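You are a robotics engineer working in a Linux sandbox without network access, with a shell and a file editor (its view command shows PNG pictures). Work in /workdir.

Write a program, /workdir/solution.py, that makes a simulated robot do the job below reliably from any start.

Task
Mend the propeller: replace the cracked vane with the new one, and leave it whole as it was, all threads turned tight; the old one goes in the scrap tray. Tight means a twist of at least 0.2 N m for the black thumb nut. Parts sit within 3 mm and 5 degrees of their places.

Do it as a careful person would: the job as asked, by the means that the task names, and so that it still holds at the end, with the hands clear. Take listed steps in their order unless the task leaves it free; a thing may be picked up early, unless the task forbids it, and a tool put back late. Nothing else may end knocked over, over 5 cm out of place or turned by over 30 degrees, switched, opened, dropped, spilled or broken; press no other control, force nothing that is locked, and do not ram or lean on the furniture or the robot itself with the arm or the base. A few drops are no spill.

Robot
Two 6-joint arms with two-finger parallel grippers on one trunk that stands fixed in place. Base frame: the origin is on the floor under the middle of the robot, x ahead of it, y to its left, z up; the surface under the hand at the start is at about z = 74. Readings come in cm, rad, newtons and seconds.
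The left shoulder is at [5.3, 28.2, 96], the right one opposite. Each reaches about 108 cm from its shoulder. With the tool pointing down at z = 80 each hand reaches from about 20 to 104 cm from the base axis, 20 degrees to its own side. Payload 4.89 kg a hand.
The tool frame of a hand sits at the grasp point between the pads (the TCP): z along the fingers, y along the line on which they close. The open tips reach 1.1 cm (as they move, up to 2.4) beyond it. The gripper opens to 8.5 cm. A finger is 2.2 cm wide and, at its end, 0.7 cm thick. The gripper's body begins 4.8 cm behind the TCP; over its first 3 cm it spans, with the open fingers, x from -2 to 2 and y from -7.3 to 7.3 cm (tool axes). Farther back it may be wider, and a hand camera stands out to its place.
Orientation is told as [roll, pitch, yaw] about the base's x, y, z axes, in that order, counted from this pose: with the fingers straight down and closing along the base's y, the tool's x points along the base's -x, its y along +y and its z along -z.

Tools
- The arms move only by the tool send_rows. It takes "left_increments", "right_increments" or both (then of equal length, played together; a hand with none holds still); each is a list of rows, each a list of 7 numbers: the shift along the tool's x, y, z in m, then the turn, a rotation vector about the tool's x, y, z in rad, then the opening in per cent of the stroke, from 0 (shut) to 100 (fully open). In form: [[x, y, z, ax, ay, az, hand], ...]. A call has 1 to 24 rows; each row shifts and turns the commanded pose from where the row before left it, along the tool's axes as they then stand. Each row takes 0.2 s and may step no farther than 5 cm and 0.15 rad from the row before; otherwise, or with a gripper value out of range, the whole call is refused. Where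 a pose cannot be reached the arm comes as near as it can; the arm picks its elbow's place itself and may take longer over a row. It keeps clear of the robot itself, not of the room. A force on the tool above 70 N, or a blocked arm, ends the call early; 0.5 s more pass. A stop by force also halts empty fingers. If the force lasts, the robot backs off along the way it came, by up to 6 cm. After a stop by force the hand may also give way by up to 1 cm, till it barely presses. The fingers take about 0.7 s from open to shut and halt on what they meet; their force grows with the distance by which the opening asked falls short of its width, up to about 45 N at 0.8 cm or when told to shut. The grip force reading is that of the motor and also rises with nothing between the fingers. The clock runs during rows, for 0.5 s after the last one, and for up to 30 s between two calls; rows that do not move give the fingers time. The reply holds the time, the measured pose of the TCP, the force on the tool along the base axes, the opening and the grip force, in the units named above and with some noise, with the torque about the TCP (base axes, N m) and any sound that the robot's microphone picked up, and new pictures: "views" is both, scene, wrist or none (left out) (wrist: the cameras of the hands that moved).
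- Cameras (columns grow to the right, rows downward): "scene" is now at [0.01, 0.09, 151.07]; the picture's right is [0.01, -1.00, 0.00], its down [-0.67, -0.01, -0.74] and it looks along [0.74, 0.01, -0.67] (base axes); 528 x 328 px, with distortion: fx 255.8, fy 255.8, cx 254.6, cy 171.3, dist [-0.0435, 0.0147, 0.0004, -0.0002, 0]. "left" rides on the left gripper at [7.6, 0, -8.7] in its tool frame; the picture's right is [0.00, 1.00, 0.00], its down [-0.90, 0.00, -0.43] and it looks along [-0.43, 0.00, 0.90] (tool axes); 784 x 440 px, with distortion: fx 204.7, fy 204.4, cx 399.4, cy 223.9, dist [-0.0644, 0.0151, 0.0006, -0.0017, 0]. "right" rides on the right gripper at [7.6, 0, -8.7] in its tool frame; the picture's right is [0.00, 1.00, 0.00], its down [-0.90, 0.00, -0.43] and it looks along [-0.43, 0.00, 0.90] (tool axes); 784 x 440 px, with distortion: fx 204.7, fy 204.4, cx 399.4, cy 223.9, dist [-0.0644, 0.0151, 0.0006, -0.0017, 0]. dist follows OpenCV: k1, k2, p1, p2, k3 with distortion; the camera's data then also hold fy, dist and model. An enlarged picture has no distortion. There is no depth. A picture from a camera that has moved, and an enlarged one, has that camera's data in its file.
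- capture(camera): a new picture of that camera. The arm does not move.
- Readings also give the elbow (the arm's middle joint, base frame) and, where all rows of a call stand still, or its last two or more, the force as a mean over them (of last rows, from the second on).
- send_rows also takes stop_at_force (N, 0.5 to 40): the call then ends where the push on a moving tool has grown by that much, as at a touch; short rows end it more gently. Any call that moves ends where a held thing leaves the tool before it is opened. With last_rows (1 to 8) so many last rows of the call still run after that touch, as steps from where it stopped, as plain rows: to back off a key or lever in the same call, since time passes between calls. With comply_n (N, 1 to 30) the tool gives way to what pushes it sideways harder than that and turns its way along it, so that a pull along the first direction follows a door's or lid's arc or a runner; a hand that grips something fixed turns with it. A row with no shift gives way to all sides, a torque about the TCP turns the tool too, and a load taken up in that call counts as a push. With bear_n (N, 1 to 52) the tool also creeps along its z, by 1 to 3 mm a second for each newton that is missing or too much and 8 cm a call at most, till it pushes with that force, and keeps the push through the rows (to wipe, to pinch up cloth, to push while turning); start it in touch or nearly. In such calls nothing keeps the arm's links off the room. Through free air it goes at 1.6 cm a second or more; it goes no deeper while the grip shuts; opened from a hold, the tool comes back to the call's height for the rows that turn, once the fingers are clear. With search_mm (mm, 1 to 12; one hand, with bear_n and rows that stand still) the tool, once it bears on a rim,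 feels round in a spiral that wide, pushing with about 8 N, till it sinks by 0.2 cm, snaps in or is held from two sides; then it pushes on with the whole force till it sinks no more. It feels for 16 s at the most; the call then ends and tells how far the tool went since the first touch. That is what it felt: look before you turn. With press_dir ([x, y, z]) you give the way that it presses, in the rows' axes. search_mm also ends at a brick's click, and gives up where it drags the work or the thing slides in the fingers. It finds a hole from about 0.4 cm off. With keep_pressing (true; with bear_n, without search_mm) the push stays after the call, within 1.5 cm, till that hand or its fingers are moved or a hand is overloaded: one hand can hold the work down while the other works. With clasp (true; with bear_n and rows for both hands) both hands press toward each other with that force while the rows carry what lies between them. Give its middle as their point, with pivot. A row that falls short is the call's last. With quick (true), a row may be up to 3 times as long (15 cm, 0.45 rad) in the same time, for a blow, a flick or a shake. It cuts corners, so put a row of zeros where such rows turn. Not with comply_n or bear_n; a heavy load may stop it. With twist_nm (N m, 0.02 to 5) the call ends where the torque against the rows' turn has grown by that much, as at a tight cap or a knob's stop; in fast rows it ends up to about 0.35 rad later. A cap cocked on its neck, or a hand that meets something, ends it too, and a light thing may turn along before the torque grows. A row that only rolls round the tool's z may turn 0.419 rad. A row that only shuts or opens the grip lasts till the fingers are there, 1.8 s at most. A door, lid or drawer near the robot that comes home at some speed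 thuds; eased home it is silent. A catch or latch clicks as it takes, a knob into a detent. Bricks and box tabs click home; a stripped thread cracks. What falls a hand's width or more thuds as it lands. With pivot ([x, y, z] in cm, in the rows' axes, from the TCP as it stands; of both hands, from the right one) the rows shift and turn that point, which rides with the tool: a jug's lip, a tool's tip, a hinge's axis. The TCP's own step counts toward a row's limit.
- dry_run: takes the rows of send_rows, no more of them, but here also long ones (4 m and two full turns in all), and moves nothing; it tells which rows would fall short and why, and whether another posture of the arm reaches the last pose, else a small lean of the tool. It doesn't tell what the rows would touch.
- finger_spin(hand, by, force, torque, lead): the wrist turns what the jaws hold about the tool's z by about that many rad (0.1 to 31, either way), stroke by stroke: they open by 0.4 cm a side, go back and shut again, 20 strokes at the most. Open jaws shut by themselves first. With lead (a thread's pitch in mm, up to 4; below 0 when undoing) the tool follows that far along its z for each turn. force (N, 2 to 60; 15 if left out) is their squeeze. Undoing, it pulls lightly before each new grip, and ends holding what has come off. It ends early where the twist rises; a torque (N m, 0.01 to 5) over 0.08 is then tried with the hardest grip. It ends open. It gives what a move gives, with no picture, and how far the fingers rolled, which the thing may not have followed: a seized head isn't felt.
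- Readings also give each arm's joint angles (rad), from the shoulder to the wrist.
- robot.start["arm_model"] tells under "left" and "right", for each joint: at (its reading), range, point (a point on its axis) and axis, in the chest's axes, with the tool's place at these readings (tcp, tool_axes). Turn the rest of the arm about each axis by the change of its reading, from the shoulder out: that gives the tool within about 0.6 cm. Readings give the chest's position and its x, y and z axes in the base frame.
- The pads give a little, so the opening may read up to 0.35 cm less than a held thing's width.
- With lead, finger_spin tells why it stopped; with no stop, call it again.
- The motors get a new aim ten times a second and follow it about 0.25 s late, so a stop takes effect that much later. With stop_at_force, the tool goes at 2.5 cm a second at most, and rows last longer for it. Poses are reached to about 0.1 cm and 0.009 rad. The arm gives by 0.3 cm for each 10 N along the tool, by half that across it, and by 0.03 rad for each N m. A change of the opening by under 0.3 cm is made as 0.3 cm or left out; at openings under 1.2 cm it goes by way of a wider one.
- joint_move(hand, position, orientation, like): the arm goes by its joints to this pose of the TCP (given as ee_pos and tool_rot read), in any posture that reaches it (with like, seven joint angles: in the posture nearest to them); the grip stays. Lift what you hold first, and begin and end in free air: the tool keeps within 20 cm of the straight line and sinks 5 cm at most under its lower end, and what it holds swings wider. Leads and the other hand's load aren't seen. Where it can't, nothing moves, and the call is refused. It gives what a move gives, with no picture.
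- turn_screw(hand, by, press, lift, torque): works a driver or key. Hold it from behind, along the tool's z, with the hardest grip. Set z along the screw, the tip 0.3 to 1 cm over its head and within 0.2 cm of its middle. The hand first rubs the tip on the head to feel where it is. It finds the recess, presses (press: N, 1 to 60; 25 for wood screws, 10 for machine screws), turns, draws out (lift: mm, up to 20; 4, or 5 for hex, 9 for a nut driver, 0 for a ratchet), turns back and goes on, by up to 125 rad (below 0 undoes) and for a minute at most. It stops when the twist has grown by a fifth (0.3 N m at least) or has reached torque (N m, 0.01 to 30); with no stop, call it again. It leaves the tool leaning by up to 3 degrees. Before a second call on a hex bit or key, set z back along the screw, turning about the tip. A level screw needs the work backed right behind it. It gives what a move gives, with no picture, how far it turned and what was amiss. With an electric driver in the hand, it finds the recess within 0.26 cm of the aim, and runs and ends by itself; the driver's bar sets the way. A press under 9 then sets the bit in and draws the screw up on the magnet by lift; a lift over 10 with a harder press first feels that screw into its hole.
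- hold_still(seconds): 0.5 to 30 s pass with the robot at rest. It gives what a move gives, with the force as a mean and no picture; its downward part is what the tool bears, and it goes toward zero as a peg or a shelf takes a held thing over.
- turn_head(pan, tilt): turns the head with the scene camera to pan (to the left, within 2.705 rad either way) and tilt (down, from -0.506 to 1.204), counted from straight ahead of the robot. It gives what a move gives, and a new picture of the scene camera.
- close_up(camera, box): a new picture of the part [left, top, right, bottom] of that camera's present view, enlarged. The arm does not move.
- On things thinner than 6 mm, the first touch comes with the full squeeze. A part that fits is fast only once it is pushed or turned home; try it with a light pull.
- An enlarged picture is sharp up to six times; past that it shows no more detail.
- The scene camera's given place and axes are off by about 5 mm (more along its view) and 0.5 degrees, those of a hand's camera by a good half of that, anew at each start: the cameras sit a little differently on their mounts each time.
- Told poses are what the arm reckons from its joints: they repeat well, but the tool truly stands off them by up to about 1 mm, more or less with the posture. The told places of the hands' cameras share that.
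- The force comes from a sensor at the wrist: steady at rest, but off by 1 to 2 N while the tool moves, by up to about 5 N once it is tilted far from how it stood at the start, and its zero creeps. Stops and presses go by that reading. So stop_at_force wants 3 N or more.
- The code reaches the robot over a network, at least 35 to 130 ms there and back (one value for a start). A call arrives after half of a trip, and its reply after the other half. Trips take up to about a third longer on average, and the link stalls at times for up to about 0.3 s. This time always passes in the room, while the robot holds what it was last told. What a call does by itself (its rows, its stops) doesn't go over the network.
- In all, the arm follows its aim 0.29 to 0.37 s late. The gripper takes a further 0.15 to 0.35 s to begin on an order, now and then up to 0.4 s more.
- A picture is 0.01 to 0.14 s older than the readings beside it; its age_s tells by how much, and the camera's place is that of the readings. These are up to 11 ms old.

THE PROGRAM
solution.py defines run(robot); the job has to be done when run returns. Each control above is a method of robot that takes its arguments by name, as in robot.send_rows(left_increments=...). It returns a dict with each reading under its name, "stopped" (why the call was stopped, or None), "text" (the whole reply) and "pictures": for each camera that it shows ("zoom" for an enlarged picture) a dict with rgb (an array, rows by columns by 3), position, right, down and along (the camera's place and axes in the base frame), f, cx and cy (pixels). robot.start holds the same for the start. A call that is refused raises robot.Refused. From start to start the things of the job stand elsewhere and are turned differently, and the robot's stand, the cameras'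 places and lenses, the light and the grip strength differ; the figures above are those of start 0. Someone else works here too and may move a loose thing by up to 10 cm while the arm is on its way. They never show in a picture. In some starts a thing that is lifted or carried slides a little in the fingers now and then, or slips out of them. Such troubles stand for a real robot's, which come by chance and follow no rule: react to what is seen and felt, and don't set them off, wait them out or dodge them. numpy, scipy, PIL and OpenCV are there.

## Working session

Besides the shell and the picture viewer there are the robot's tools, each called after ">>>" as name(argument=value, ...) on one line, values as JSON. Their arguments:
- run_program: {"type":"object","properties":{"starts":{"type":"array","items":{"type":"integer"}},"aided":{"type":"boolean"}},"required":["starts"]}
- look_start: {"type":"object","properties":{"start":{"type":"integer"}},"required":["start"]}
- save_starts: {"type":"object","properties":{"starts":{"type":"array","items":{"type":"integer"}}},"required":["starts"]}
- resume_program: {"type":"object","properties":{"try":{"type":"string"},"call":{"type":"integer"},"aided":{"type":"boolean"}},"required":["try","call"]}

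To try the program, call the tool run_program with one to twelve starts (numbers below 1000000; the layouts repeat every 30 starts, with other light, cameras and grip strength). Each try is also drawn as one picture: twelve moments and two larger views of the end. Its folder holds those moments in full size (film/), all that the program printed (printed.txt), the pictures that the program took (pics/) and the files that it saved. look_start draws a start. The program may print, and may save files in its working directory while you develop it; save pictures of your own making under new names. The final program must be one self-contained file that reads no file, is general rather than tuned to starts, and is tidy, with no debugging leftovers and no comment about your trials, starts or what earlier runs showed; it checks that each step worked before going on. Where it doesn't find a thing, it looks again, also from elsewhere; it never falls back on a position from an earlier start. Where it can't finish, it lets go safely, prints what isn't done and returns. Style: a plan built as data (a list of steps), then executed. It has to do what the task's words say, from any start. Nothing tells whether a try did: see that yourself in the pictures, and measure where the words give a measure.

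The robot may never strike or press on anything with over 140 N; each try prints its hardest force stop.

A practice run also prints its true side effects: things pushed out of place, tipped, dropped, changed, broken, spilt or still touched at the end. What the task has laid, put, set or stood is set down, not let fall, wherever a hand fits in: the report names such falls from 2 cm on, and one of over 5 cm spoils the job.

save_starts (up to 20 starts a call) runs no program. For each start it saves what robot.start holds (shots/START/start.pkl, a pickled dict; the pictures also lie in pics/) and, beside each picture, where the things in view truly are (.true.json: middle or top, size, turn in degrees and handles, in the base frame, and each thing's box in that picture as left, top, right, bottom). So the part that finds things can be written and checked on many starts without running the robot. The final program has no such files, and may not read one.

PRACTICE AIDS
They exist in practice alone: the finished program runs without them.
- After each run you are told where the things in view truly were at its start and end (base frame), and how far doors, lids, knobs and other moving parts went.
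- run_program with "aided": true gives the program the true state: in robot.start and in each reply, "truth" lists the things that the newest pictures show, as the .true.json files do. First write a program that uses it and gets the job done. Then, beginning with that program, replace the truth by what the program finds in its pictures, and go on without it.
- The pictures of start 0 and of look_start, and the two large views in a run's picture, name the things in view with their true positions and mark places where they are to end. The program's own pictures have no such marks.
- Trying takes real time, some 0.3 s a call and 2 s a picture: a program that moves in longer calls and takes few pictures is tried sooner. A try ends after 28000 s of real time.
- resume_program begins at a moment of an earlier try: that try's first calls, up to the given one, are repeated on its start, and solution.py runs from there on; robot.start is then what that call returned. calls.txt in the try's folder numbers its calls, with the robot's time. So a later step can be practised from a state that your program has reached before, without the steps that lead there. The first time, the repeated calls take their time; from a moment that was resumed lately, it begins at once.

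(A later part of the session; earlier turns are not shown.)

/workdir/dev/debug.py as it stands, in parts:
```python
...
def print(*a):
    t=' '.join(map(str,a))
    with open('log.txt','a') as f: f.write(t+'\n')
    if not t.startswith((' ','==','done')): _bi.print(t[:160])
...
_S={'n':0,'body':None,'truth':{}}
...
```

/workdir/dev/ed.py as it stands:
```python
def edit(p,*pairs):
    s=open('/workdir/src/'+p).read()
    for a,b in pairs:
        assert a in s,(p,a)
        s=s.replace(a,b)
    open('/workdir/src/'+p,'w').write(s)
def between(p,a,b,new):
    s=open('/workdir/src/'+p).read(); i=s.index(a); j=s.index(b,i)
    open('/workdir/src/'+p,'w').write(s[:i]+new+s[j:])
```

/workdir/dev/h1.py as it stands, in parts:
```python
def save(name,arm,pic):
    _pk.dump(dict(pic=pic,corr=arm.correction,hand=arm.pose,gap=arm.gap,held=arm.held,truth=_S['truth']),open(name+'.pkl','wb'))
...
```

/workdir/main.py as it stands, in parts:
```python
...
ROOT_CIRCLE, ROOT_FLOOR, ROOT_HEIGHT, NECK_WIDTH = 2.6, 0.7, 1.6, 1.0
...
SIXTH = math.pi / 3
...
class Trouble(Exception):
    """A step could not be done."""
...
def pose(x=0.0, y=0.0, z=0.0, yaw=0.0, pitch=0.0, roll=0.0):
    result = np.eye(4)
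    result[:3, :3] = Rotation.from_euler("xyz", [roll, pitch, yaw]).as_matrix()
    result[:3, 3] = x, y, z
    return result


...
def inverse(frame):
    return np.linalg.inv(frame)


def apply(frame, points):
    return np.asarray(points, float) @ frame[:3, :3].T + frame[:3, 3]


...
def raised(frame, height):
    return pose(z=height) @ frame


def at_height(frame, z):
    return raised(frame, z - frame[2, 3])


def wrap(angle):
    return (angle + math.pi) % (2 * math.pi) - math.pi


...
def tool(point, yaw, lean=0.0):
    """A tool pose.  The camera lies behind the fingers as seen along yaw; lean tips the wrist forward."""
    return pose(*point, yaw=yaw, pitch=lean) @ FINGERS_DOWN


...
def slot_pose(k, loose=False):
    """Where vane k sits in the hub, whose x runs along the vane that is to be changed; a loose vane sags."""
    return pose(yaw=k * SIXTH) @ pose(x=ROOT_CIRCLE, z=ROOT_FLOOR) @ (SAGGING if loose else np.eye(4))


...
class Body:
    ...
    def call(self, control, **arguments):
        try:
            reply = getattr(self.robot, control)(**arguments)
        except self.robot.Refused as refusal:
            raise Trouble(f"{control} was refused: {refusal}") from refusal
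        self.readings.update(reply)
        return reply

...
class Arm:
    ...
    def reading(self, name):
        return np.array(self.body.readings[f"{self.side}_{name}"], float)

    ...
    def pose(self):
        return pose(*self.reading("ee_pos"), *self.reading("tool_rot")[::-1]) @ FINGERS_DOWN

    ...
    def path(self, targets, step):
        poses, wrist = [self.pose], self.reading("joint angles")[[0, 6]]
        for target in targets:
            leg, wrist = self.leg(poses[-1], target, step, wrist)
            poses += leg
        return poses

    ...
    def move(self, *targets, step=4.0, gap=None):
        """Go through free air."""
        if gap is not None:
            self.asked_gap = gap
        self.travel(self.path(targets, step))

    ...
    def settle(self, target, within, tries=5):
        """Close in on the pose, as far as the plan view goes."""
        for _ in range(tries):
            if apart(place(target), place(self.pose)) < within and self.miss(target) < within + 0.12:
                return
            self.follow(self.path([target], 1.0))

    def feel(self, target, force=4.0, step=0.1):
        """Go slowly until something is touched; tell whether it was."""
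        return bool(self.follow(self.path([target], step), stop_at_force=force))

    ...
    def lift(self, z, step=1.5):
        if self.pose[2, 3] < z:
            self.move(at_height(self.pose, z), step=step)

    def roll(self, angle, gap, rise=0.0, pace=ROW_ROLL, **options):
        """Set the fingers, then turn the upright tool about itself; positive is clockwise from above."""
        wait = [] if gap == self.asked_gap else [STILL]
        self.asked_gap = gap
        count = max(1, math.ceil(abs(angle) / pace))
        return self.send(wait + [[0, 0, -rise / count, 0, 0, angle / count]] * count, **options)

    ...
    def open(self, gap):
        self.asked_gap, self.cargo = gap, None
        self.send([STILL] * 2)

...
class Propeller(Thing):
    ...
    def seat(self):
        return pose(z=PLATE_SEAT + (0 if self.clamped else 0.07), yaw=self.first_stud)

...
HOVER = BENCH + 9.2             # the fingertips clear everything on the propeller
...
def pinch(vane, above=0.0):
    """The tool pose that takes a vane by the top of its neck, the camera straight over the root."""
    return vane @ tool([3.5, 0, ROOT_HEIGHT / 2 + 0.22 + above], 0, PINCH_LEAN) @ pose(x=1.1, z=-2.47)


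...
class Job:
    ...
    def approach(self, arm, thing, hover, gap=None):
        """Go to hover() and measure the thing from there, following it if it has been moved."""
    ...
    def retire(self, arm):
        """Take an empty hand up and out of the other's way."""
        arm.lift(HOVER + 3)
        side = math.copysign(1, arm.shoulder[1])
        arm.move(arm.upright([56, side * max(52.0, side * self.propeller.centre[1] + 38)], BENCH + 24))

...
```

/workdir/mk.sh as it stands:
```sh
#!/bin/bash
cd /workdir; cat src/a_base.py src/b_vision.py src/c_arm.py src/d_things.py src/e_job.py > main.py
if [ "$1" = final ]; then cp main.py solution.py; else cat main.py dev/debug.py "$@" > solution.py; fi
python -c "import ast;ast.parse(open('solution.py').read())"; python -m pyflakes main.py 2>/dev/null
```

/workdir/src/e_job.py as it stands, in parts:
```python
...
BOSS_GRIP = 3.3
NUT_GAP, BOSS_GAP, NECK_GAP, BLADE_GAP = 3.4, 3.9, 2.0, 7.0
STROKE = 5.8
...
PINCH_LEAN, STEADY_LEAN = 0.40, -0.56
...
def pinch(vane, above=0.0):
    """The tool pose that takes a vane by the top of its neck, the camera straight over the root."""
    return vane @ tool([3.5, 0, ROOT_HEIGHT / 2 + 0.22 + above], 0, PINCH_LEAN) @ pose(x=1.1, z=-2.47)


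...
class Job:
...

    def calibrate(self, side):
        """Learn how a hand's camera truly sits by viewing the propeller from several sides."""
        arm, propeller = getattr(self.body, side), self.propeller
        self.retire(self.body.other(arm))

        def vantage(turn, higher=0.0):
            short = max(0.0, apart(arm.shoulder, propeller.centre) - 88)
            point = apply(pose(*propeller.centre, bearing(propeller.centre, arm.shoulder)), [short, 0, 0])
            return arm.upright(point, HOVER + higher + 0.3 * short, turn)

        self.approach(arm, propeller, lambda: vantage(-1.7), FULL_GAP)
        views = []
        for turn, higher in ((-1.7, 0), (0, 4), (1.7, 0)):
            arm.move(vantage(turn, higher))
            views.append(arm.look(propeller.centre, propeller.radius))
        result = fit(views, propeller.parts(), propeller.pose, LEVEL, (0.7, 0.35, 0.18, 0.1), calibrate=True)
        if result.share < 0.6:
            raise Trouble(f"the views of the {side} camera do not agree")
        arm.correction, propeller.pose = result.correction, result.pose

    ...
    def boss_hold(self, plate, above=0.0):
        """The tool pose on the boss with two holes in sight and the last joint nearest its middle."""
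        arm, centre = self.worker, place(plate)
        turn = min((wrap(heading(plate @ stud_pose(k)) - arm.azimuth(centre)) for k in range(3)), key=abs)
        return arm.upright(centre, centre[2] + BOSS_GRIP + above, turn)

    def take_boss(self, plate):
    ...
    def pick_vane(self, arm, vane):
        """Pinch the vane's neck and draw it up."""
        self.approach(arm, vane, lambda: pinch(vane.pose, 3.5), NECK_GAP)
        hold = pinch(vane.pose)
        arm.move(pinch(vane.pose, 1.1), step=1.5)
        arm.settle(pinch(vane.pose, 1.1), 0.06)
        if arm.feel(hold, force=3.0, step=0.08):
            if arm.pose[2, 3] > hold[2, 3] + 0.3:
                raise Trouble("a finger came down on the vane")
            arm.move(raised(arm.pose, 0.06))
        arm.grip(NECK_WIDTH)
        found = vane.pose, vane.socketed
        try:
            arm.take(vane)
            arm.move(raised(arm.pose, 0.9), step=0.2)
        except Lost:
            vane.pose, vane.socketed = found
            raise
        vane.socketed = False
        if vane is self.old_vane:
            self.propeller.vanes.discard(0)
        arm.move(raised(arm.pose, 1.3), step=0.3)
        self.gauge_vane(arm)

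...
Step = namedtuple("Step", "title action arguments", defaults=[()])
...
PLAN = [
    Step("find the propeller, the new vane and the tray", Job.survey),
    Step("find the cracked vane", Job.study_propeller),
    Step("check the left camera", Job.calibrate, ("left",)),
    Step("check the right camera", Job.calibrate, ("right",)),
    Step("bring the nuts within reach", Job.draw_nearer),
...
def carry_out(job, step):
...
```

```bash
cd /workdir; for s in 3 6 7 8 10 13 15 17; do echo == $s; grep -A5 "== step 11" runs/021_start$s/log.txt | grep -v "== step" | cut -c1-200; done; sed -n 180,215p runs/021_start15/calls.txt | tr '\n' ';'; ls runs/021_start15/pics | sed -n 95,130p | tr '\n' ' '
```

```text
== 3
    #184 t416 fit refine:new vane [75.09, -30.59, 74.93, -0.1, 0.0, 0.0] sh 1.00 n 56 | vane [81.3, -30.5, 75.4] 0.0 t5
      #185 settle 0 calls, off [-0.01, 0.01, -0.04]
    #190 t427 fit gauge_vane: [78.33, -30.51, 78.27, -0.8, 3.3, -3.3] sh 0.85 n 40 | vane [81.4, -30.6, 77.5] -1.0 t3
    #193 t434 fit refine:propeller [81.45, -1.97, 74.0, -152.8, 0.0, 0.0] sh 0.98 n 599 | eller hub [81.5, -2.0, 76.3] -93.0 t0
    #194 t434 fit gauge_vane: [76.21, -4.6, 80.63, -152.5, -0.2, 0.4] sh 0.85 n 39 | vane [73.5, -6.0, 80.1] -153.0 t2
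== 6
    #194 t460 fit refine:new vane [75.12, -50.56, 74.93, -0.1, 0.0, 0.0] sh 1.00 n 53 | vane [81.3, -50.5, 75.4] 0.0 t5
      #195 settle 0 calls, off [0.02, -0.02, 0.02]
      #196 t466 STOP stopped in row 15 (right hand): the force on the tool changed by as much as was asked [78.8, -50.33, 78.67] F[-0.2, -0.2, 0.8]
    #201 t472 fit gauge_vane: [78.35, -50.46, 78.23, -0.1, 3.3, -3.2] sh 0.85 n 40 | vane [81.4, -50.5, 77.5] 0.0 t4
    #204 t480 fit refine:propeller [78.01, -14.82, 74.0, -127.7, 0.0, 0.0] sh 0.98 n 581 | eller hub [78.1, -14.7, 76.3] -68.0 t0
== 7
    #183 t420 fit refine:new vane [75.16, -40.6, 74.93, 0.5, 0.0, 0.0] sh 1.00 n 70 | vane [81.3, -40.5, 75.4] 0.0 t5
      #185 settle 1 calls, off [0.02, 0.0, 0.02]
    #190 t432 fit gauge_vane: [78.36, -40.49, 78.26, 0.1, 3.3, -3.1] sh 0.85 n 40 | vane [81.4, -40.5, 77.5] 0.0 t5
    #194 t440 fit refine:propeller [83.48, -5.56, 74.0, -173.9, 0.0, 0.0] sh 0.99 n 568 | eller hub [83.4, -5.5, 76.3] -114.0 t0
    #195 t440 fit gauge_vane: [77.74, -6.06, 80.66, -174.7, 0.5, 0.3] sh 0.85 n 40 | vane [74.6, -6.3, 80.1] -175.0 t0
== 8
    #201 t467 fit refine:new vane [80.15, -50.55, 74.93, 0.2, 0.0, 0.0] sh 1.00 n 54 | vane [86.3, -50.5, 75.4] 0.0 t5
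      #202 settle 0 calls, off [-0.0, 0.0, -0.05]
      #203 t472 STOP stopped in row 14 (right hand): the force on the tool changed by as much as was asked [83.8, -50.41, 78.59] F[-0.3, -0.3, 1.0]
    #208 t479 fit gauge_vane: [83.33, -50.41, 78.19, 0.5, 3.3, -3.0] sh 0.83 n 41 | vane [86.3, -50.4, 77.4] 1.0 t5
    #211 t484 fit refine:propeller [88.62, -28.1, 74.0, -90.2, 0.0, 0.0] sh 0.97 n 592 | eller hub [88.5, -28.1, 76.3] -30.0 t0
== 10
    #182 t423 fit refine:new vane [80.09, -30.51, 74.93, -0.3, 0.0, 0.0] sh 1.00 n 71 | vane [86.3, -30.5, 75.3] 0.0 t5
      #183 settle 0 calls, off [0.01, 0.02, 0.01]
      #184 t428 STOP stopped in row 14 (right hand): the force on the tool changed by as much as was asked [83.77, -30.28, 78.65] F[-0.8, -0.3, 1.3]
    #189 t434 fit gauge_vane: [83.3, -30.43, 78.28, 0.3, 3.4, -3.2] sh 0.83 n 41 | vane [86.3, -30.4, 77.5] 1.0 t5
    #192 t442 fit refine:propeller [84.71, -5.72, 74.0, -154.3, 0.0, 0.0] sh 0.98 n 601 | eller hub [84.8, -5.7, 76.3] -94.0 t0
== 13
    #206 t478 fit refine:new vane [80.12, -50.51, 74.93, 0.1, 0.0, 0.0] sh 1.00 n 72 | vane [86.3, -50.5, 75.4] 0.0 t5
      #208 settle 1 calls, off [0.01, -0.02, 0.0]
    #213 t490 fit gauge_vane: [83.31, -50.43, 78.21, -0.4, 3.3, -3.3] sh 0.85 n 40 | vane [86.3, -50.5, 77.5] 0.0 t4
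    #216 t497 fit refine:propeller [89.37, -17.47, 74.0, -144.9, 0.0, 0.0] sh 0.99 n 583 | eller hub [89.4, -17.5, 76.3] -85.0 t0
    #217 t497 fit gauge_vane: [84.72, -20.72, 80.74, -144.9, 0.2, -0.2] sh 0.85 n 40 | vane [82.2, -22.5, 80.2] -145.0 t0
== 15
    #185 t428 fit refine:new vane [75.08, -30.57, 74.93, -0.5, 0.0, 0.0] sh 1.00 n 71 | vane [81.3, -30.5, 75.3] 0.0 t5
      #186 settle 0 calls, off [0.06, 0.02, 0.04]
      #187 t434 STOP stopped in row 14 (right hand): the force on the tool changed by as much as was asked [78.79, -30.28, 78.68] F[-0.6, -1.0, 0.0]
fit the new vane: the fingers shut to 0.0 cm instead of 1.0
    #196 t445 fit refine:new vane [75.07, -30.57, 74.93, -0.1, 0.0, 0.0] sh 1.00 n 72 | vane [81.3, -30.5, 75.3] 0.0 t6
== 17
    #178 t401 fit refine:new vane [75.15, -40.53, 74.93, 0.8, 0.0, 0.0] sh 1.00 n 69 | vane [81.3, -40.5, 75.4] 0.0 t5
      #179 settle 0 calls, off [0.01, -0.01, -0.04]
    #184 t411 fit gauge_vane: [78.4, -40.44, 78.28, 0.5, 3.3, -3.2] sh 0.85 n 40 | vane [81.4, -40.5, 77.5] 0.0 t5
    #187 t418 fit refine:propeller [80.16, -8.78, 74.0, -144.0, 0.0, 0.0] sh 0.99 n 577 | eller hub [80.2, -8.8, 76.3] -85.0 t0
    #188 t418 fit gauge_vane: [75.63, -12.03, 80.74, -144.2, 0.1, 0.0] sh 0.85 n 40 | vane [73.1, -13.8, 80.1] -145.0 t1
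180 419.6 s send_rows;181 419.7 s capture;182 422.7 s send_rows;183 426.3 s send_rows;184 427.8 s send_rows;185 427.9 s close_up;186 430.2 s send_rows;187 433.6 s send_rows;188 434.7 s send_rows;189 436.4 s send_rows;190 438.2 s send_rows;191 440.1 s send_rows;192 441.3 s send_rows;193 442.6 s send_rows;194 443.7 s send_rows;195 445.1 s send_rows;196 445.2 s close_up;197 446.6 s send_rows;198 449.8 s send_rows;199 451.0 s send_rows;200 452.7 s send_rows;201 454.4 s send_rows;202 456.4 s send_rows;203 457.5 s send_rows;204 458.8 s send_rows;205 460.0 s send_rows;206 461.3 s send_rows;207 461.4 s close_up;208 462.8 s send_rows;209 466.4 s send_rows;210 467.6 s send_rows;211 469.3 s send_rows;212 471.2 s send_rows;213 473.1 s send_rows;214 473.2 s close_up;215 475.2 s send_rows;258_zoom.json 258_zoom.png 260_zoom.json 260_zoom.png 261_zoom.json 261_zoom.png 268_zoom.json 268_zoom.png 272_zoom.json 272_zoom.png 274_zoom.json 274_zoom.png 282_zoom.json 282_zoom.png 283_zoom.json 283_zoom.png 288_zoom.json 288_zoom.png 295_zoom.json 295_zoom.png 296_zoom.json 296_zoom.png 303_zoom.json 303_zoom.png 309_zoom.json 309_zoom.png 310_zoom.json 310_zoom.png 329_zoom.json 329_zoom.png 331_zoom.json 331_zoom.png 333_zoom.json 333_zoom.png 339_zoom.json 339_zoom.png 
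```

```bash
cd /workdir; ls runs/021_start15/pics | grep png | sed -n 28,50p | tr '\n' ' '; python -c "
from PIL import Image
import glob
fs=['runs/021_start15/pics/%03d_zoom.png'%n for n in (185,196,207,214)]
import os
ims=[Image.open(f) for f in fs if os.path.exists(f)]
print([i.size for i in ims])
w,h=ims[0].size
M=Image.new('RGB',(2*w,2*h))
for k,i in enumerate(ims): M.paste(i,((k%2)*w,(k//2)*h))
M.save('/tmp/m.png')"
```

```text
119_right.png 128_zoom.png 132_zoom.png 133_zoom.png 156_right.png 165_zoom.png 171_zoom.png 181_right.png 189_zoom.png 195_zoom.png 197_zoom.png 205_zoom.png 209_zoom.png 211_zoom.png 218_left.png 222_zoom.png 234_zoom.png 246_zoom.png 253_zoom.png 257_zoom.png 258_zoom.png 260_zoom.png 261_zoom.png []Traceback (most recent call last):
  File "<string>", line 8, in <module>
    w,h=ims[0].size
        ~~~^^^
IndexError: list index out of range
```

View /tmp/m.png

```text
The path /tmp/m.png does not exist. Please provide a valid path.
```

```bash
cd /workdir; cat > dev/pic.py <<'E'
"""python dev/pic.py RUN call call ... -> /tmp/m.png"""
import sys,glob,os
from PIL import Image
run=sys.argv[1]
calls=[l.split() for l in open(f'runs/{run}/calls.txt')]
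pc=[int(c[0]) for c in calls if c[-1] in('capture','close_up')]
fs=sorted(glob.glob(f'runs/{run}/pics/*.png'),key=lambda f:int(os.path.basename(f).split('_')[0]))
fs=[f for f in fs if not os.path.basename(f).startswith('000')]
pc=pc[-len(fs):]
ims=[Image.open(fs[pc.index(int(n))]) for n in sys.argv[2:]]
print(len(fs),len(pc),[fs[pc.index(int(n))] for n in sys.argv[2:]])
w,h=ims[0].size; cols=2 if len(ims)>1 else 1
M=Image.new('RGB',(cols*w,(len(ims)+cols-1)//cols*h))
for k,i in enumerate(ims): M.paste(i,((k%cols)*w,(k//cols)*h))
M.save('/tmp/m.png')
E
python dev/pic.py 021_start15 185 196 207 214
```

```text
93 93 ['runs/021_start15/pics/222_zoom.png', 'runs/021_start15/pics/234_zoom.png', 'runs/021_start15/pics/246_zoom.png', 'runs/021_start15/pics/253_zoom.png']
```

View /tmp/m.png

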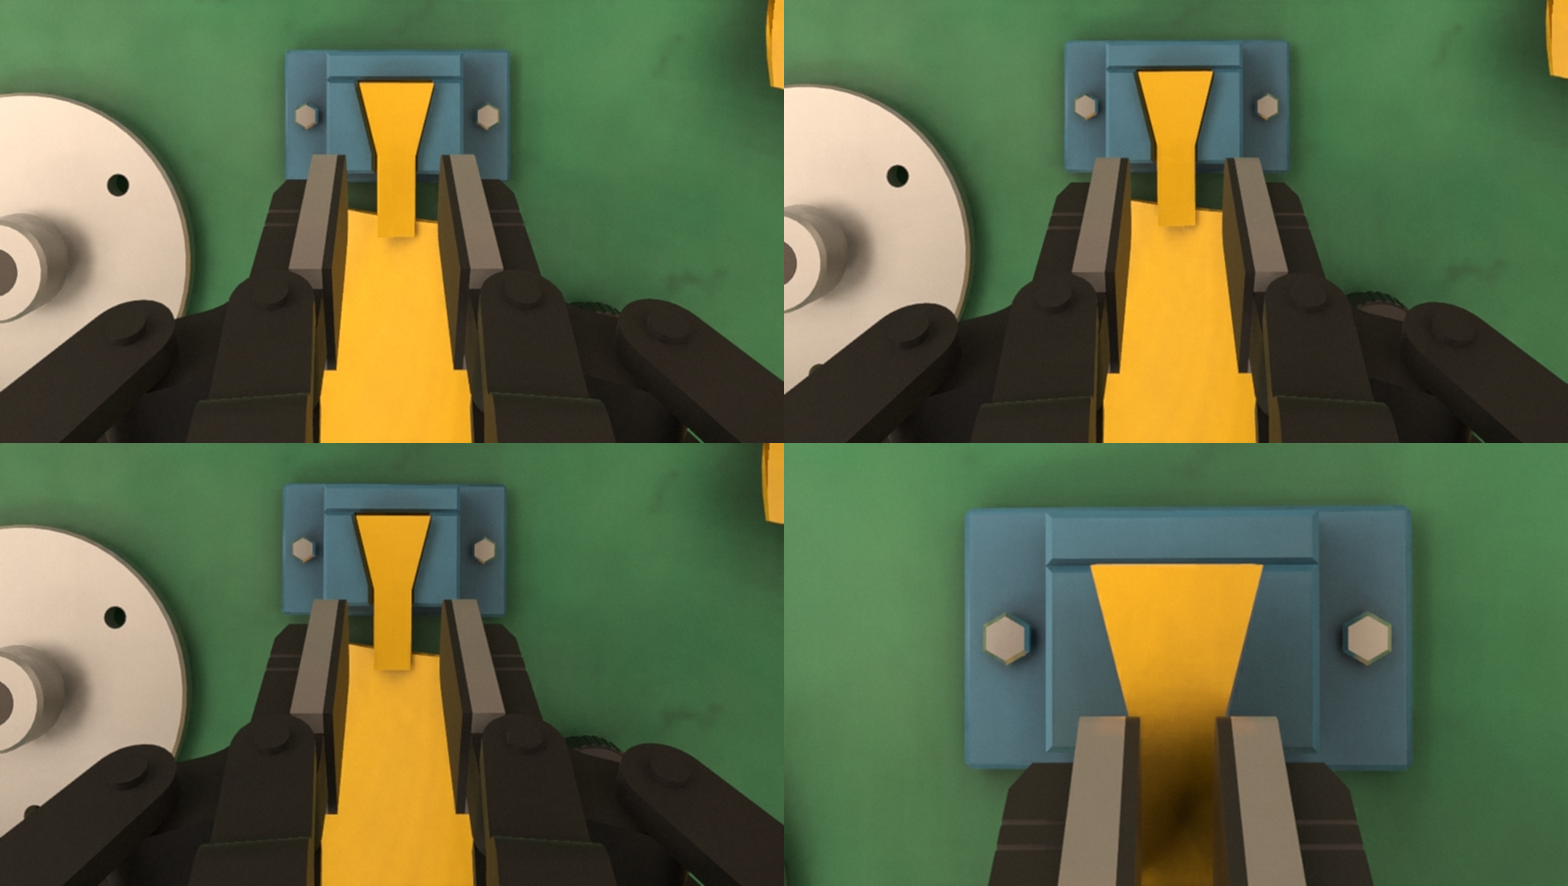

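```bash
cd /workdir; for s in 3 6 7 8 10 13 15 17; do echo == $s; sed -n '/== step 10/,/== step 11/p' runs/021_start$s/log.txt | grep -v "== step\|done" | cut -c1-170 | sed 's/stopped in row//; s/the force on the tool changed by as much as was asked//' | grep -v "scrap tray\|refine:propeller"; done
```

```text
== 3
    #162 t376 fit refine:cracked vane [79.21, -3.07, 74.87, -153.5, 0.0, 0.0] sh 1.00 n 72 | cked vane [73.6, -6.0, 75.4] -153.0 t3
      #164 settle 1 calls, off [0.02, 0.03, 0.03]
      #165 t382 STOP  15 (left hand):  [76.05, -4.87, 78.4] F[1.4, -0.4, 1.7]
    #170 t389 fit gauge_vane: [76.38, -4.5, 78.19, -153.7, 3.3, -3.1] sh 0.85 n 40 | eller hub [81.5, -2.0, 76.3] -93.0 t0
      #176 t403 STOP  11 (left hand):  [82.37, 34.6, 78.72] F[0.0, -0.8, -1.3]
    #180 match cracked vane 0.79 [79.75, 36.23, 74.0, -30.0]
== 6
    #156 t374 fit refine:cracked vane [76.43, -16.85, 74.87, -128.0, 0.0, 0.0] sh 1.00 n 71 | cked vane [72.6, -21.7, 75.3] -128.0 t4
      #157 settle 0 calls, off [-0.03, 0.05, -0.04]
      #158 t380 STOP  14 (right hand):  [74.36, -19.76, 78.51] F[1.5, 0.8, 1.4]
    #163 t386 fit gauge_vane: [74.52, -19.44, 78.19, -127.3, 3.3, -3.1] sh 0.85 n 40 | eller hub [78.1, -14.7, 76.3] -68.0 t0
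      #169 t407 STOP  12 (right hand):  [70.9, 25.44, 78.39] F[0.6, -0.1, 1.8]
    #175 t422 fit refine:cracked vane [72.46, 28.54, 74.6, -119.1, 0.0, 0.0] sh 1.00 n 73 | cked vane [69.7, 23.0, 74.7] -120.0 t23
      #176 settle 0 calls, off [0.04, -0.02, 0.03]
    #181 t433 fit gauge_vane: [71.33, 25.39, 77.72, -118.4, 6.3, -21.1] sh 0.84 n 38 | cked vane [69.7, 22.8, 77.0] -119.0 t22
      #186 t444 STOP  13 (left hand):  [91.11, 25.99, 78.41] F[0.8, 0.1, 0.8]
    #190 match cracked vane 0.76 [94.29, 27.19, 74.0, -150.0]
== 7
    #160 t376 fit refine:cracked vane [80.97, -5.76, 74.87, -174.7, 0.0, 0.0] sh 1.00 n 72 | cked vane [74.6, -6.3, 75.4] -174.0 t4
      #164 settle 3 calls, off [0.03, 0.0, -0.05]
    #169 t390 fit gauge_vane: [77.83, -6.22, 78.15, -174.6, 3.3, -3.0] sh 0.85 n 40 | eller hub [83.4, -5.5, 76.3] -114.0 t0
      #175 t405 STOP  12 (left hand):  [87.37, 35.55, 78.59] F[-0.2, -0.3, 1.3]
    #179 match cracked vane 0.73 [91.04, 37.01, 74.0, -150.0]
== 8
    #162 t382 fit refine:cracked vane [88.51, -30.64, 74.87, -90.7, 0.0, 0.0] sh 1.00 n 71 | cked vane [88.4, -36.9, 75.3] -91.0 t5
      #163 settle 0 calls, off [0.03, 0.04, -0.01]
    #168 t392 fit gauge_vane: [88.62, -33.88, 78.11, -90.4, 3.3, -2.7] sh 0.83 n 41 | eller hub [88.5, -28.1, 76.3] -30.0 t0
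      #174 t410 STOP  11 (right hand):  [93.73, -5.81, 78.27] F[-0.9, 0.6, 2.3]
    #181 t427 fit refine:cracked vane [96.67, -7.76, 74.6, 141.3, 0.0, 0.0] sh 1.00 n 73 | cked vane [91.4, -4.1, 74.7] 141.0 t23
      #182 settle 0 calls, off [0.01, 0.03, 0.03]
    #187 t438 fit gauge_vane: [93.94, -6.06, 77.83, 141.7, 6.2, -21.6] sh 0.86 n 42 | cked vane [91.5, -4.0, 77.0] 141.0 t23
      #192 t449 STOP  12 (left hand):  [91.32, 16.75, 78.52] F[0.6, -0.1, -0.5]
    #197 match cracked vane 0.76 [94.89, 15.47, 74.0, 162.0]
== 10
    #160 t380 fit refine:cracked vane [82.47, -6.75, 74.87, -154.9, 0.0, 0.0] sh 1.00 n 71 | cked vane [76.8, -9.5, 75.4] -155.0 t3
      #162 settle 1 calls, off [0.03, 0.02, -0.06]
    #167 t391 fit gauge_vane: [79.58, -8.08, 78.17, -154.4, 3.5, -3.3] sh 0.85 n 40 | eller hub [84.8, -5.7, 76.3] -94.0 t0
      #174 t407 STOP  12 (left hand):  [85.81, 27.36, 78.65] F[0.7, -1.1, 1.7]
    #178 match cracked vane 0.71 [89.59, 28.37, 74.0, -156.0]
== 13
    #165 t385 fit refine:cracked vane [87.28, -18.91, 74.87, -145.0, 0.0, 0.0] sh 1.00 n 72 | cked vane [82.2, -22.6, 75.3] -145.0 t5
      #168 settle 2 calls, off [-0.03, 0.01, -0.04]
    #173 t398 fit gauge_vane: [84.58, -20.78, 78.27, -145.2, 3.3, -3.4] sh 0.85 n 40 | eller hub [89.4, -17.5, 76.3] -85.0 t0
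      #179 t421 STOP  11 (right hand):  [74.63, 28.45, 78.17] F[0.0, -0.8, 0.4]
    #187 t441 fit refine:cracked vane [77.66, 30.12, 74.6, -158.2, 0.0, 0.0] sh 1.00 n 72 | cked vane [71.9, 27.5, 74.7] -159.0 t23
      #188 settle 0 calls, off [-0.04, -0.01, -0.11]
    #193 t451 fit gauge_vane: [74.84, 28.43, 77.63, -158.5, 5.9, -21.2] sh 0.85 n 40 | cked vane [71.9, 27.5, 76.9] -159.0 t24
      #198 t462 STOP  14 (left hand):  [87.89, 20.54, 78.5] F[0.5, 0.2, 1.4]
    #202 match cracked vane 0.74 [91.21, 22.14, 74.0, -150.0]
== 15
    #162 t382 fit refine:cracked vane [75.37, -6.08, 74.87, -170.8, 0.0, 0.0] sh 1.00 n 72 | cked vane [69.2, -7.0, 75.4] -172.0 t2
      #164 settle 1 calls, off [0.05, -0.01, 0.02]
    #169 t394 fit gauge_vane: [72.27, -6.73, 78.19, -171.5, 3.3, -2.8] sh 0.85 n 40 | eller hub [78.0, -5.9, 76.3] -113.0 t0
      #177 t411 STOP  12 (left hand):  [80.83, 29.97, 78.57] F[-0.3, 0.2, 1.3]
    #181 match cracked vane 0.74 [84.39, 31.06, 74.0, -156.0]
== 17
    #157 t360 fit refine:cracked vane [78.16, -10.23, 74.87, -144.5, 0.0, 0.0] sh 1.00 n 71 | cked vane [73.0, -14.0, 75.3] -144.0 t4
      #158 settle 0 calls, off [-0.05, 0.04, -0.04]
    #163 t370 fit gauge_vane: [75.56, -12.16, 78.2, -145.0, 3.3, -3.4] sh 0.85 n 40 | eller hub [80.2, -8.8, 76.3] -85.0 t0
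      #169 t385 STOP  10 (left hand):  [90.06, 34.01, 78.66] F[1.3, 0.3, -0.1]
    #174 match cracked vane 0.74 [93.72, 34.78, 74.0, -162.0]
```

```bash
cd /workdir; cat > dev/h3.py <<'E'

def hook(job):
    self=job
    arm, vane = self.body.right, self.new_vane
    self.retire(self.body.left); arm.lift(HOVER + 2); arm.move(raised(pinch(vane.pose), 8))
    def pin(v,u,lean,above): return v @ tool([u, 0, ROOT_HEIGHT / 2 + 0.22 + above], 0, lean) @ pose(x=1.1, z=-2.47)
    for lean,gap,u in [(0.4,2.0,3.5),(0.4,2.0,3.4),(0.4,2.0,3.3),(0.4,2.0,3.2),(0.4,1.6,3.5),(0.4,1.6,3.4),(0.4,1.6,3.3),(0.6,1.6,3.3),(0.6,1.6,3.15),(0.6,1.6,3.0),(0.6,2.0,3.15),(0.6,2.0,3.0),(0.25,1.6,3.7),(0.25,1.6,3.55)]:
        self.approach(arm, vane, lambda: pin(vane.pose,u,lean,2.5), gap)
        arm.move(pin(vane.pose,u,lean,1.0),step=1.5); arm.settle(pin(vane.pose,u,lean,1.0),0.04)
        st=arm.feel(pin(vane.pose,u,lean,-0.6),force=3.0,step=0.08)
        c=apply(inverse(vane.pose)@arm.pose,[-1.1,0,2.47])
        print('TRY',lean,gap,u,st,c.round(2),arm.reading('ft_force'),round(arm.gap,2))
        arm.move(raised(arm.pose,1.2),step=0.5)
E
python dev/mkresume.py 021_start15 11; ./mk.sh dev/x_resume.py dev/h3.py
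```

```text
call 181
```

>>> resume_program(try="021_start15", call=181, aided=true)

```text
start 15: the program ran to its end; ended at 569 s after 98 calls; force stops 0; side effects: none; picture: runs/022_start15/film.png
truly, at the start (base frame, cm): propeller hub middle [78.1, -5.7, 76.3], turned -108.0 degrees; vane middle [75.3, -14.1, 75.5], turned -108.0 degrees; vane middle [83.9, -12.3, 75.5], turned -48.0 degrees; vane middle [86.7, -3.9, 75.5], turned 12.0 degrees; vane middle [80.8, 2.6, 75.5], turned 72.0 degrees; vane middle [72.2, 0.8, 75.5], turned 132.0 degrees; vane middle [81.3, -30.5, 75.4], turned 0.0 degrees; clamp plate middle [78.1, -5.7, 77.2], turned -108.0 degrees; black thumb nut middle [78.9, -9.4, 78.0], turned -108.0 degrees; black thumb nut middle [80.9, -3.2, 78.0], turned -108.0 degrees; black thumb nut middle [74.5, -4.5, 78.0], turned -108.0 degrees; cracked vane middle [69.5, -7.5, 75.5], turned -168.0 degrees; scrap tray top [77.9, 28.4, 74.4], turned -89.0 degrees; scrap tray middle [77.9, 28.4, 75.7], turned -89.0 degrees
truly, at the end (base frame, cm): propeller hub middle [78.0, -5.9, 76.3], turned -113.0 degrees; vane middle [74.7, -14.0, 75.4], turned -112.0 degrees; vane middle [83.4, -12.8, 75.4], turned -52.0 degrees; vane middle [86.8, -4.6, 75.4], turned 8.0 degrees; vane middle [81.4, 2.4, 75.4], turned 68.0 degrees; vane middle [72.6, 1.1, 75.4], turned 128.0 degrees; vane middle [81.4, -30.5, 75.4], turned 0.0 degrees; clamp plate middle [80.6, -42.0, 75.0], turned -142.0 degrees; black thumb nut middle [82.6, -24.9, 75.1], turned 51.0 degrees; black thumb nut middle [90.1, -23.4, 75.1], turned 44.0 degrees; black thumb nut middle [69.1, -26.4, 75.1], turned 43.0 degrees; cracked vane middle [78.4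, 28.7, 75.1], turned -153.0 degrees; scrap tray top [77.9, 28.4, 74.4], turned -89.0 degrees; scrap tray middle [77.9, 28.4, 75.7], turned -89.0 degrees
TRY 0.4 2.0 3.5 True [3.46 0.03 1.14] [-0.7 -1.   0.2] 1.96
TRY 0.4 2.0 3.4 True [ 3.42 -0.03  1.03] [-0.3 -0.8  0.6] 1.96
TRY 0.4 2.0 3.3 True [3.29 0.01 0.87] [ 0.8 -0.7  0.4] 1.96
TRY 0.4 2.0 3.2 True [3.23 0.01 0.91] [ 0.3 -1.   0.5] 1.96
TRY 0.4 1.6 3.5 True [ 3.41 -0.02  1.  ] [-0.1 -1.   0.4] 1.57
TRY 0.4 1.6 3.4 True [3.4  0.01 0.91] [-0.1 -1.2 -0.3] 1.57
TRY 0.4 1.6 3.3 True [3.32 0.01 0.86] [ 0.7 -0.9  0.1] 1.57
TRY 0.6 1.6 3.3 True [3.22 0.   1.13] [-0.3 -1.7  0.2] 1.57
TRY 0.6 1.6 3.15 True [ 3.15 -0.04  0.96] [-0.5 -1.   0. ] 1.57
TRY 0.6 1.6 3.0 True [ 3.06 -0.01  0.84] [-0.5 -1.   0.5] 1.57
TRY 0.6 2.0 3.15 True [ 3.01 -0.05  0.85] [ 0.  -1.1  0.6] 1.96
TRY 0.6 2.0 3.0 True [2.97 0.05 0.82] [ 1.3 -1.4  0.4] 1.96
TRY 0.25 1.6 3.7 True [3.68 0.03 1.42] [ 0.  -0.5 -0.2] 1.57
TRY 0.25 1.6 3.55 True [3.56 0.01 0.98] [ 1.1 -0.6  0.1] 1.57
```

```bash
cd /workdir; cat > dev/h3.py <<'E'

def hook(job):
    self=job
    arm, vane = self.body.left, self.old_vane
    vane.pose = self.propeller.pose @ slot_pose(0, loose=True)
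    self.retire(self.body.right); arm.lift(HOVER + 2); arm.move(raised(pinch(vane.pose), 8))
    def pin(v,u,lean,above): return v @ tool([u, 0, ROOT_HEIGHT / 2 + 0.22 + above], 0, lean) @ pose(x=1.1, z=-2.47)
    for lean,gap,u in [(0.4,2.0,3.5),(0.4,2.0,3.4),(0.4,1.7,3.5),(0.4,1.7,3.4),(0.4,1.7,3.3),(0.4,1.7,3.2),(0.5,1.7,3.35),(0.5,1.7,3.25),(0.5,1.7,3.15),(0.6,1.7,3.2),(0.6,1.7,3.1),(0.6,1.7,3.0)]:
        self.approach(arm, vane, lambda: pin(vane.pose,u,lean,3.0), gap)
        arm.move(pin(vane.pose,u,lean,1.0),step=1.5); arm.settle(pin(vane.pose,u,lean,1.0),0.04)
        st=arm.feel(pin(vane.pose,u,lean,-0.6),force=3.0,step=0.08)
        c=apply(inverse(vane.pose)@arm.pose,[-1.1,0,2.47])
        print('TRY',lean,gap,u,st,c.round(2),arm.reading('ft_force'),round(arm.gap,2))
        arm.move(raised(arm.pose,1.2),step=0.5)
E
python dev/mkresume.py 021_start15 10; ./mk.sh dev/x_resume.py dev/h3.py
```

```text
call 155
```

>>> resume_program(try="021_start15", call=155)

```text
start 15: the program ran to its end; ended at 508 s after 89 calls; force stops 0; side effects: none; picture: runs/023_start15/film.png
truly, at the start (base frame, cm): propeller hub middle [78.1, -5.7, 76.3], turned -108.0 degrees; vane middle [75.3, -14.1, 75.5], turned -108.0 degrees; vane middle [83.9, -12.3, 75.5], turned -48.0 degrees; vane middle [86.7, -3.9, 75.5], turned 12.0 degrees; vane middle [80.8, 2.6, 75.5], turned 72.0 degrees; vane middle [72.2, 0.8, 75.5], turned 132.0 degrees; vane middle [81.3, -30.5, 75.4], turned 0.0 degrees; clamp plate middle [78.1, -5.7, 77.2], turned -108.0 degrees; black thumb nut middle [78.9, -9.4, 78.0], turned -108.0 degrees; black thumb nut middle [80.9, -3.2, 78.0], turned -108.0 degrees; black thumb nut middle [74.5, -4.5, 78.0], turned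 -108.0 degrees; cracked vane middle [69.5, -7.5, 75.5], turned -168.0 degrees; scrap tray top [77.9, 28.4, 74.4], turned -89.0 degrees; scrap tray middle [77.9, 28.4, 75.7], turned -89.0 degrees
truly, at the end (base frame, cm): propeller hub middle [78.0, -5.8, 76.3], turned -113.0 degrees; vane middle [74.6, -14.0, 75.4], turned -112.0 degrees; vane middle [83.4, -12.8, 75.4], turned -52.0 degrees; vane middle [86.8, -4.6, 75.4], turned 8.0 degrees; vane middle [81.4, 2.4, 75.4], turned 68.0 degrees; vane middle [72.6, 1.2, 75.4], turned 128.0 degrees; vane middle [81.3, -30.5, 75.3], turned 0.0 degrees; clamp plate middle [80.6, -42.0, 75.0], turned -142.0 degrees; black thumb nut middle [82.6, -24.9, 75.1], turned 51.0 degrees; black thumb nut middle [90.1, -23.4, 75.1], turned 44.0 degrees; black thumb nut middle [69.1, -26.4, 75.1], turned 43.0 degrees; cracked vane middle [69.2, -6.9, 75.4], turned -173.0 degrees; scrap tray top [77.9, 28.4, 74.4], turned -89.0 degrees; scrap tray middle [77.9, 28.4, 75.7], turned -89.0 degrees; propeller leaflet middle [109.6, 5.8, 87.3], turned -80.0 degrees
TRY 0.4 2.0 3.5 True [ 3.48 -0.03  0.98] [0.6 0.7 0.8] 1.99
TRY 0.4 2.0 3.4 True [ 3.41 -0.04  1.02] [0.7 0.3 1.1] 1.99
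TRY 0.4 1.7 3.5 True [ 3.41 -0.02  1.  ] [0.2 0.5 1.1] 1.68
TRY 0.4 1.7 3.4 True [3.36 0.09 0.97] [-0.3  0.1  1.3] 1.68
TRY 0.4 1.7 3.3 True [3.32 0.08 0.96] [-0.8 -0.3  0.9] 1.68
TRY 0.4 1.7 3.2 True [ 3.25 -0.01  0.99] [-0.5  0.   1.1] 1.68
TRY 0.5 1.7 3.35 True [ 3.37 -0.02  1.1 ] [0.3 0.1 1.4] 1.68
TRY 0.5 1.7 3.25 True [3.23 0.06 0.95] [0.6 0.2 1.1] 1.68
TRY 0.5 1.7 3.15 True [3.22 0.06 0.92] [-0.5  0.6  1. ] 1.68
TRY 0.6 1.7 3.2 True [3.18 0.06 1.13] [ 0.2 -0.1  1.6] 1.68
TRY 0.6 1.7 3.1 True [ 3.02 -0.03  0.89] [-1.  -0.1  0.9] 1.68
TRY 0.6 1.7 3.0 True [2.89 0.03 0.96] [-1.1  0.1  1.1] 1.68
```

```bash
cd /workdir; python - <<'E'
exec(open('dev/ed.py').read())
edit('e_job.py',("tool([3.5, 0, ROOT_HEIGHT / 2 + 0.22 + above], 0, PINCH_LEAN)","tool([3.35, 0, 1.0 + above], 0, PINCH_LEAN)"),
("3.4, 3.9, 2.0, 7.0","3.4, 3.9, 1.8, 7.0"),
("""            if arm.pose[2, 3] > hold[2, 3] + 0.3:
                raise Trouble("a finger came down on the vane")
            arm.move(raised(arm.pose, 0.06))
""","""            if arm.pose[2, 3] > hold[2, 3] + 0.2:
                raise Trouble("a finger came down on the vane")
"""),
("if arm.feel(hold, force=3.0, step=0.08):\n            if arm.pose[2, 3] > hold[2, 3] + 0.2:\n                raise","if arm.feel(hold, force=3.0, step=0.08) and arm.pose[2, 3] > hold[2, 3] + 0.2:\n            raise"),
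("""    def calibrate(self, side):""","""    def calibrate(self, role):"""),
("getattr(self.body, side), self.propeller","getattr(self, role), self.propeller"),
("the views of the {side} camera","the views of the {arm.side} camera"),
("""Step("check the left camera", Job.calibrate, ("left",)),
    Step("check the right camera", Job.calibrate, ("right",)),""","""Step("check the helping hand's camera", Job.calibrate, ("helper",)),
    Step("check the working hand's camera", Job.calibrate, ("worker",)),"""))
E
cat > dev/h4.py <<'E'

def vanes(job,tag):
    r=job.body.call('capture',camera=job.worker.side); T=r['truth']
    hub=[t for t in T if 'hub' in t['name'] and 'centre' in t][0]
    out=[]
    for t in T:
        if t['name']=='vane' and 'centre' in t:
            a=np.radians(hub['yaw']); k=round(wrap(np.radians(t['yaw'])-a)/SIXTH)
            d=apply(inverse(pose(*hub['centre'],a+k*SIXTH)),t['centre'])
            out.append((k,round(np.degrees(wrap(np.radians(t['yaw'])-a-k*SIXTH))),round(d[0],2),round(d[1],2),t['tilt']))
    print('V',tag,hub['yaw'],' '.join('%d:%d,%.1f,%.2f,t%d'%o for o in sorted(out)))
def hook(job):
    vanes(job,'start')
    for i,step in enumerate(PLAN[13:22]):
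        carry_out(job,step); vanes(job,step.title[:10])
    arm=job.worker; p=job.propeller
    print('MARK',_S['n'])
    job.approach(arm, p, lambda: at_height(job.boss_hold(p.pose @ p.seat()), HOVER), BOSS_GAP)
    job.take_boss(p.pose @ p.seat())
    for i in range(8):
        arm.roll(-0.05,0.0,pace=0.02); print('Tz',arm.reading('ft_torque')[2],job.helper.reading('ft_force')); vanes(job,'ccw')
E
python dev/mkresume.py 021_start15 13; ./mk.sh dev/x_resume.py dev/h4.py
```

```text
call 245
```

>>> resume_program(try="021_start15", call=245, aided=true)

```text
start 15: the program crashed; ended at 915 s after 191 calls; force stops 0; side effects: rp vane4 is still touched; rp nut1 is still touched; picture: runs/024_start15/film.png
truly, at the start (base frame, cm): propeller hub middle [78.1, -5.7, 76.3], turned -108.0 degrees; vane middle [75.3, -14.1, 75.5], turned -108.0 degrees; vane middle [83.9, -12.3, 75.5], turned -48.0 degrees; vane middle [86.7, -3.9, 75.5], turned 12.0 degrees; vane middle [80.8, 2.6, 75.5], turned 72.0 degrees; vane middle [72.2, 0.8, 75.5], turned 132.0 degrees; vane middle [81.3, -30.5, 75.4], turned 0.0 degrees; clamp plate middle [78.1, -5.7, 77.2], turned -108.0 degrees; black thumb nut middle [78.9, -9.4, 78.0], turned -108.0 degrees; black thumb nut middle [80.9, -3.2, 78.0], turned -108.0 degrees; black thumb nut middle [74.5, -4.5, 78.0], turned -108.0 degrees; cracked vane middle [69.5, -7.5, 75.5], turned -168.0 degrees; scrap tray top [77.9, 28.4, 74.4], turned -89.0 degrees; scrap tray middle [77.9, 28.4, 75.7], turned -89.0 degrees
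truly, at the end (base frame, cm): propeller hub middle [77.4, -6.3, 76.3], turned -118.0 degrees; vane middle [73.1, -14.0, 75.5], turned -119.0 degrees; vane middle [82.1, -13.9, 75.5], turned -58.0 degrees; vane middle [86.3, -6.2, 75.5], turned 1.0 degrees; vane middle [81.6, 1.5, 75.5], turned 61.0 degrees; vane middle [72.7, 1.1, 75.5], turned 123.0 degrees; vane middle [68.6, -6.4, 75.5], turned -180.0 degrees; clamp plate middle [77.4, -6.2, 77.2], turned -118.0 degrees; black thumb nut middle [80.7, -4.3, 78.0], turned 3.0 degrees; black thumb nut middle [74.1, -4.5, 78.0], turned 3.0 degrees; black thumb nut middle [77.5, -10.1, 78.0], turned -4.0 degrees; cracked vane middle [78.4, 28.7, 75.1], turned -153.0 degrees; scrap tray top [77.9, 28.4, 74.4], turned -89.0 degrees; scrap tray middle [77.9, 28.4, 75.7], turned -89.0 degrees; propeller leaflet middle [109.6, 5.8, 87.3], turned -80.0 degrees
V start -113.0 -3:1,8.9,0.07,t2 -2:1,8.8,0.10,t2 -1:0,8.9,-0.08,t2 0:1,8.8,0.04,t2 1:1,8.8,0.16,t2 2:1,8.9,0.22,t2
V put nut 1  -110.0 -3:0,8.9,-0.04,t2 -2:-1,8.9,-0.15,t2 -1:-2,8.8,-0.13,t2 0:-1,8.9,-0.07,t2 1:-1,8.9,-0.07,t2 2:-1,8.9,-0.15,t2
V run nut 1  -112.0 -3:0,8.8,0.01,t0 -2:-1,8.8,-0.05,t0 -1:-2,8.9,-0.14,t0 0:-1,8.9,-0.08,t0 1:0,8.9,0.02,t0 2:-1,8.9,-0.04,t0
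V put nut 2  -112.0 -3:0,8.9,0.05,t0 -2:-1,8.8,-0.05,t0 -1:-2,8.9,-0.14,t0 0:-1,8.8,-0.12,t0 1:0,8.9,0.02,t0 2:-1,8.9,-0.04,t0
V run nut 2  -114.0 -3:0,8.8,0.10,t0 -2:-1,8.9,-0.03,t0 -1:-1,8.8,-0.12,t0 0:-1,8.8,-0.13,t0 1:0,8.9,0.11,t0 2:-1,8.8,-0.02,t0
V put nut 3  -114.0 -3:0,8.9,0.01,t0 -2:-1,8.9,-0.03,t0 -1:-2,8.9,-0.13,t0 0:-1,8.9,-0.09,t0 1:0,8.9,-0.03,t0 2:-1,8.8,-0.12,t0
V run nut 3  -115.0 -3:0,8.8,0.03,t0 -2:0,8.8,0.05,t0 -1:-1,8.9,-0.08,t0 0:-1,8.9,-0.15,t0 1:0,8.9,-0.01,t0 2:-1,8.8,-0.07,t0
nut 1 took 0.37 N m
V tighten nu -117.0 -3:0,8.8,0.02,t0 -2:2,8.9,0.16,t0 -1:-2,8.9,-0.17,t0 0:-1,8.9,-0.20,t0 1:0,8.8,-0.14,t0 2:-1,8.8,-0.16,t0
nut 2 took 0.38 N m
V tighten nu -118.0 -3:0,8.9,-0.05,t0 -2:2,8.8,0.15,t0 -1:-2,8.8,-0.11,t0 0:-1,8.9,-0.05,t0 1:0,8.9,-0.04,t0 2:-1,8.9,-0.11,t0
nut 3 took 0.36 N m
V tighten nu -119.0 -3:0,8.9,0.02,t0 -2:2,8.8,0.17,t0 -1:-1,8.8,-0.05,t0 0:0,8.8,-0.03,t0 1:1,8.9,0.11,t0 2:-1,8.9,-0.06,t0
MARK 431
Traceback (most recent call last):
  File "solution.py", line 1776, in run
    if 'hook' in globals(): return hook(job)
                                   ~~~~^^^^^
  File "solution.py", line 1798, in hook
    job.take_boss(p.pose @ p.seat())
    ~~~~~~~~~~~~~^^^^^^^^^^^^^^^^^^^
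  File "solution.py", line 1415, in take_boss
    raise Trouble("a finger came down on the boss")
<run_path>.Trouble: a finger came down on the boss
```

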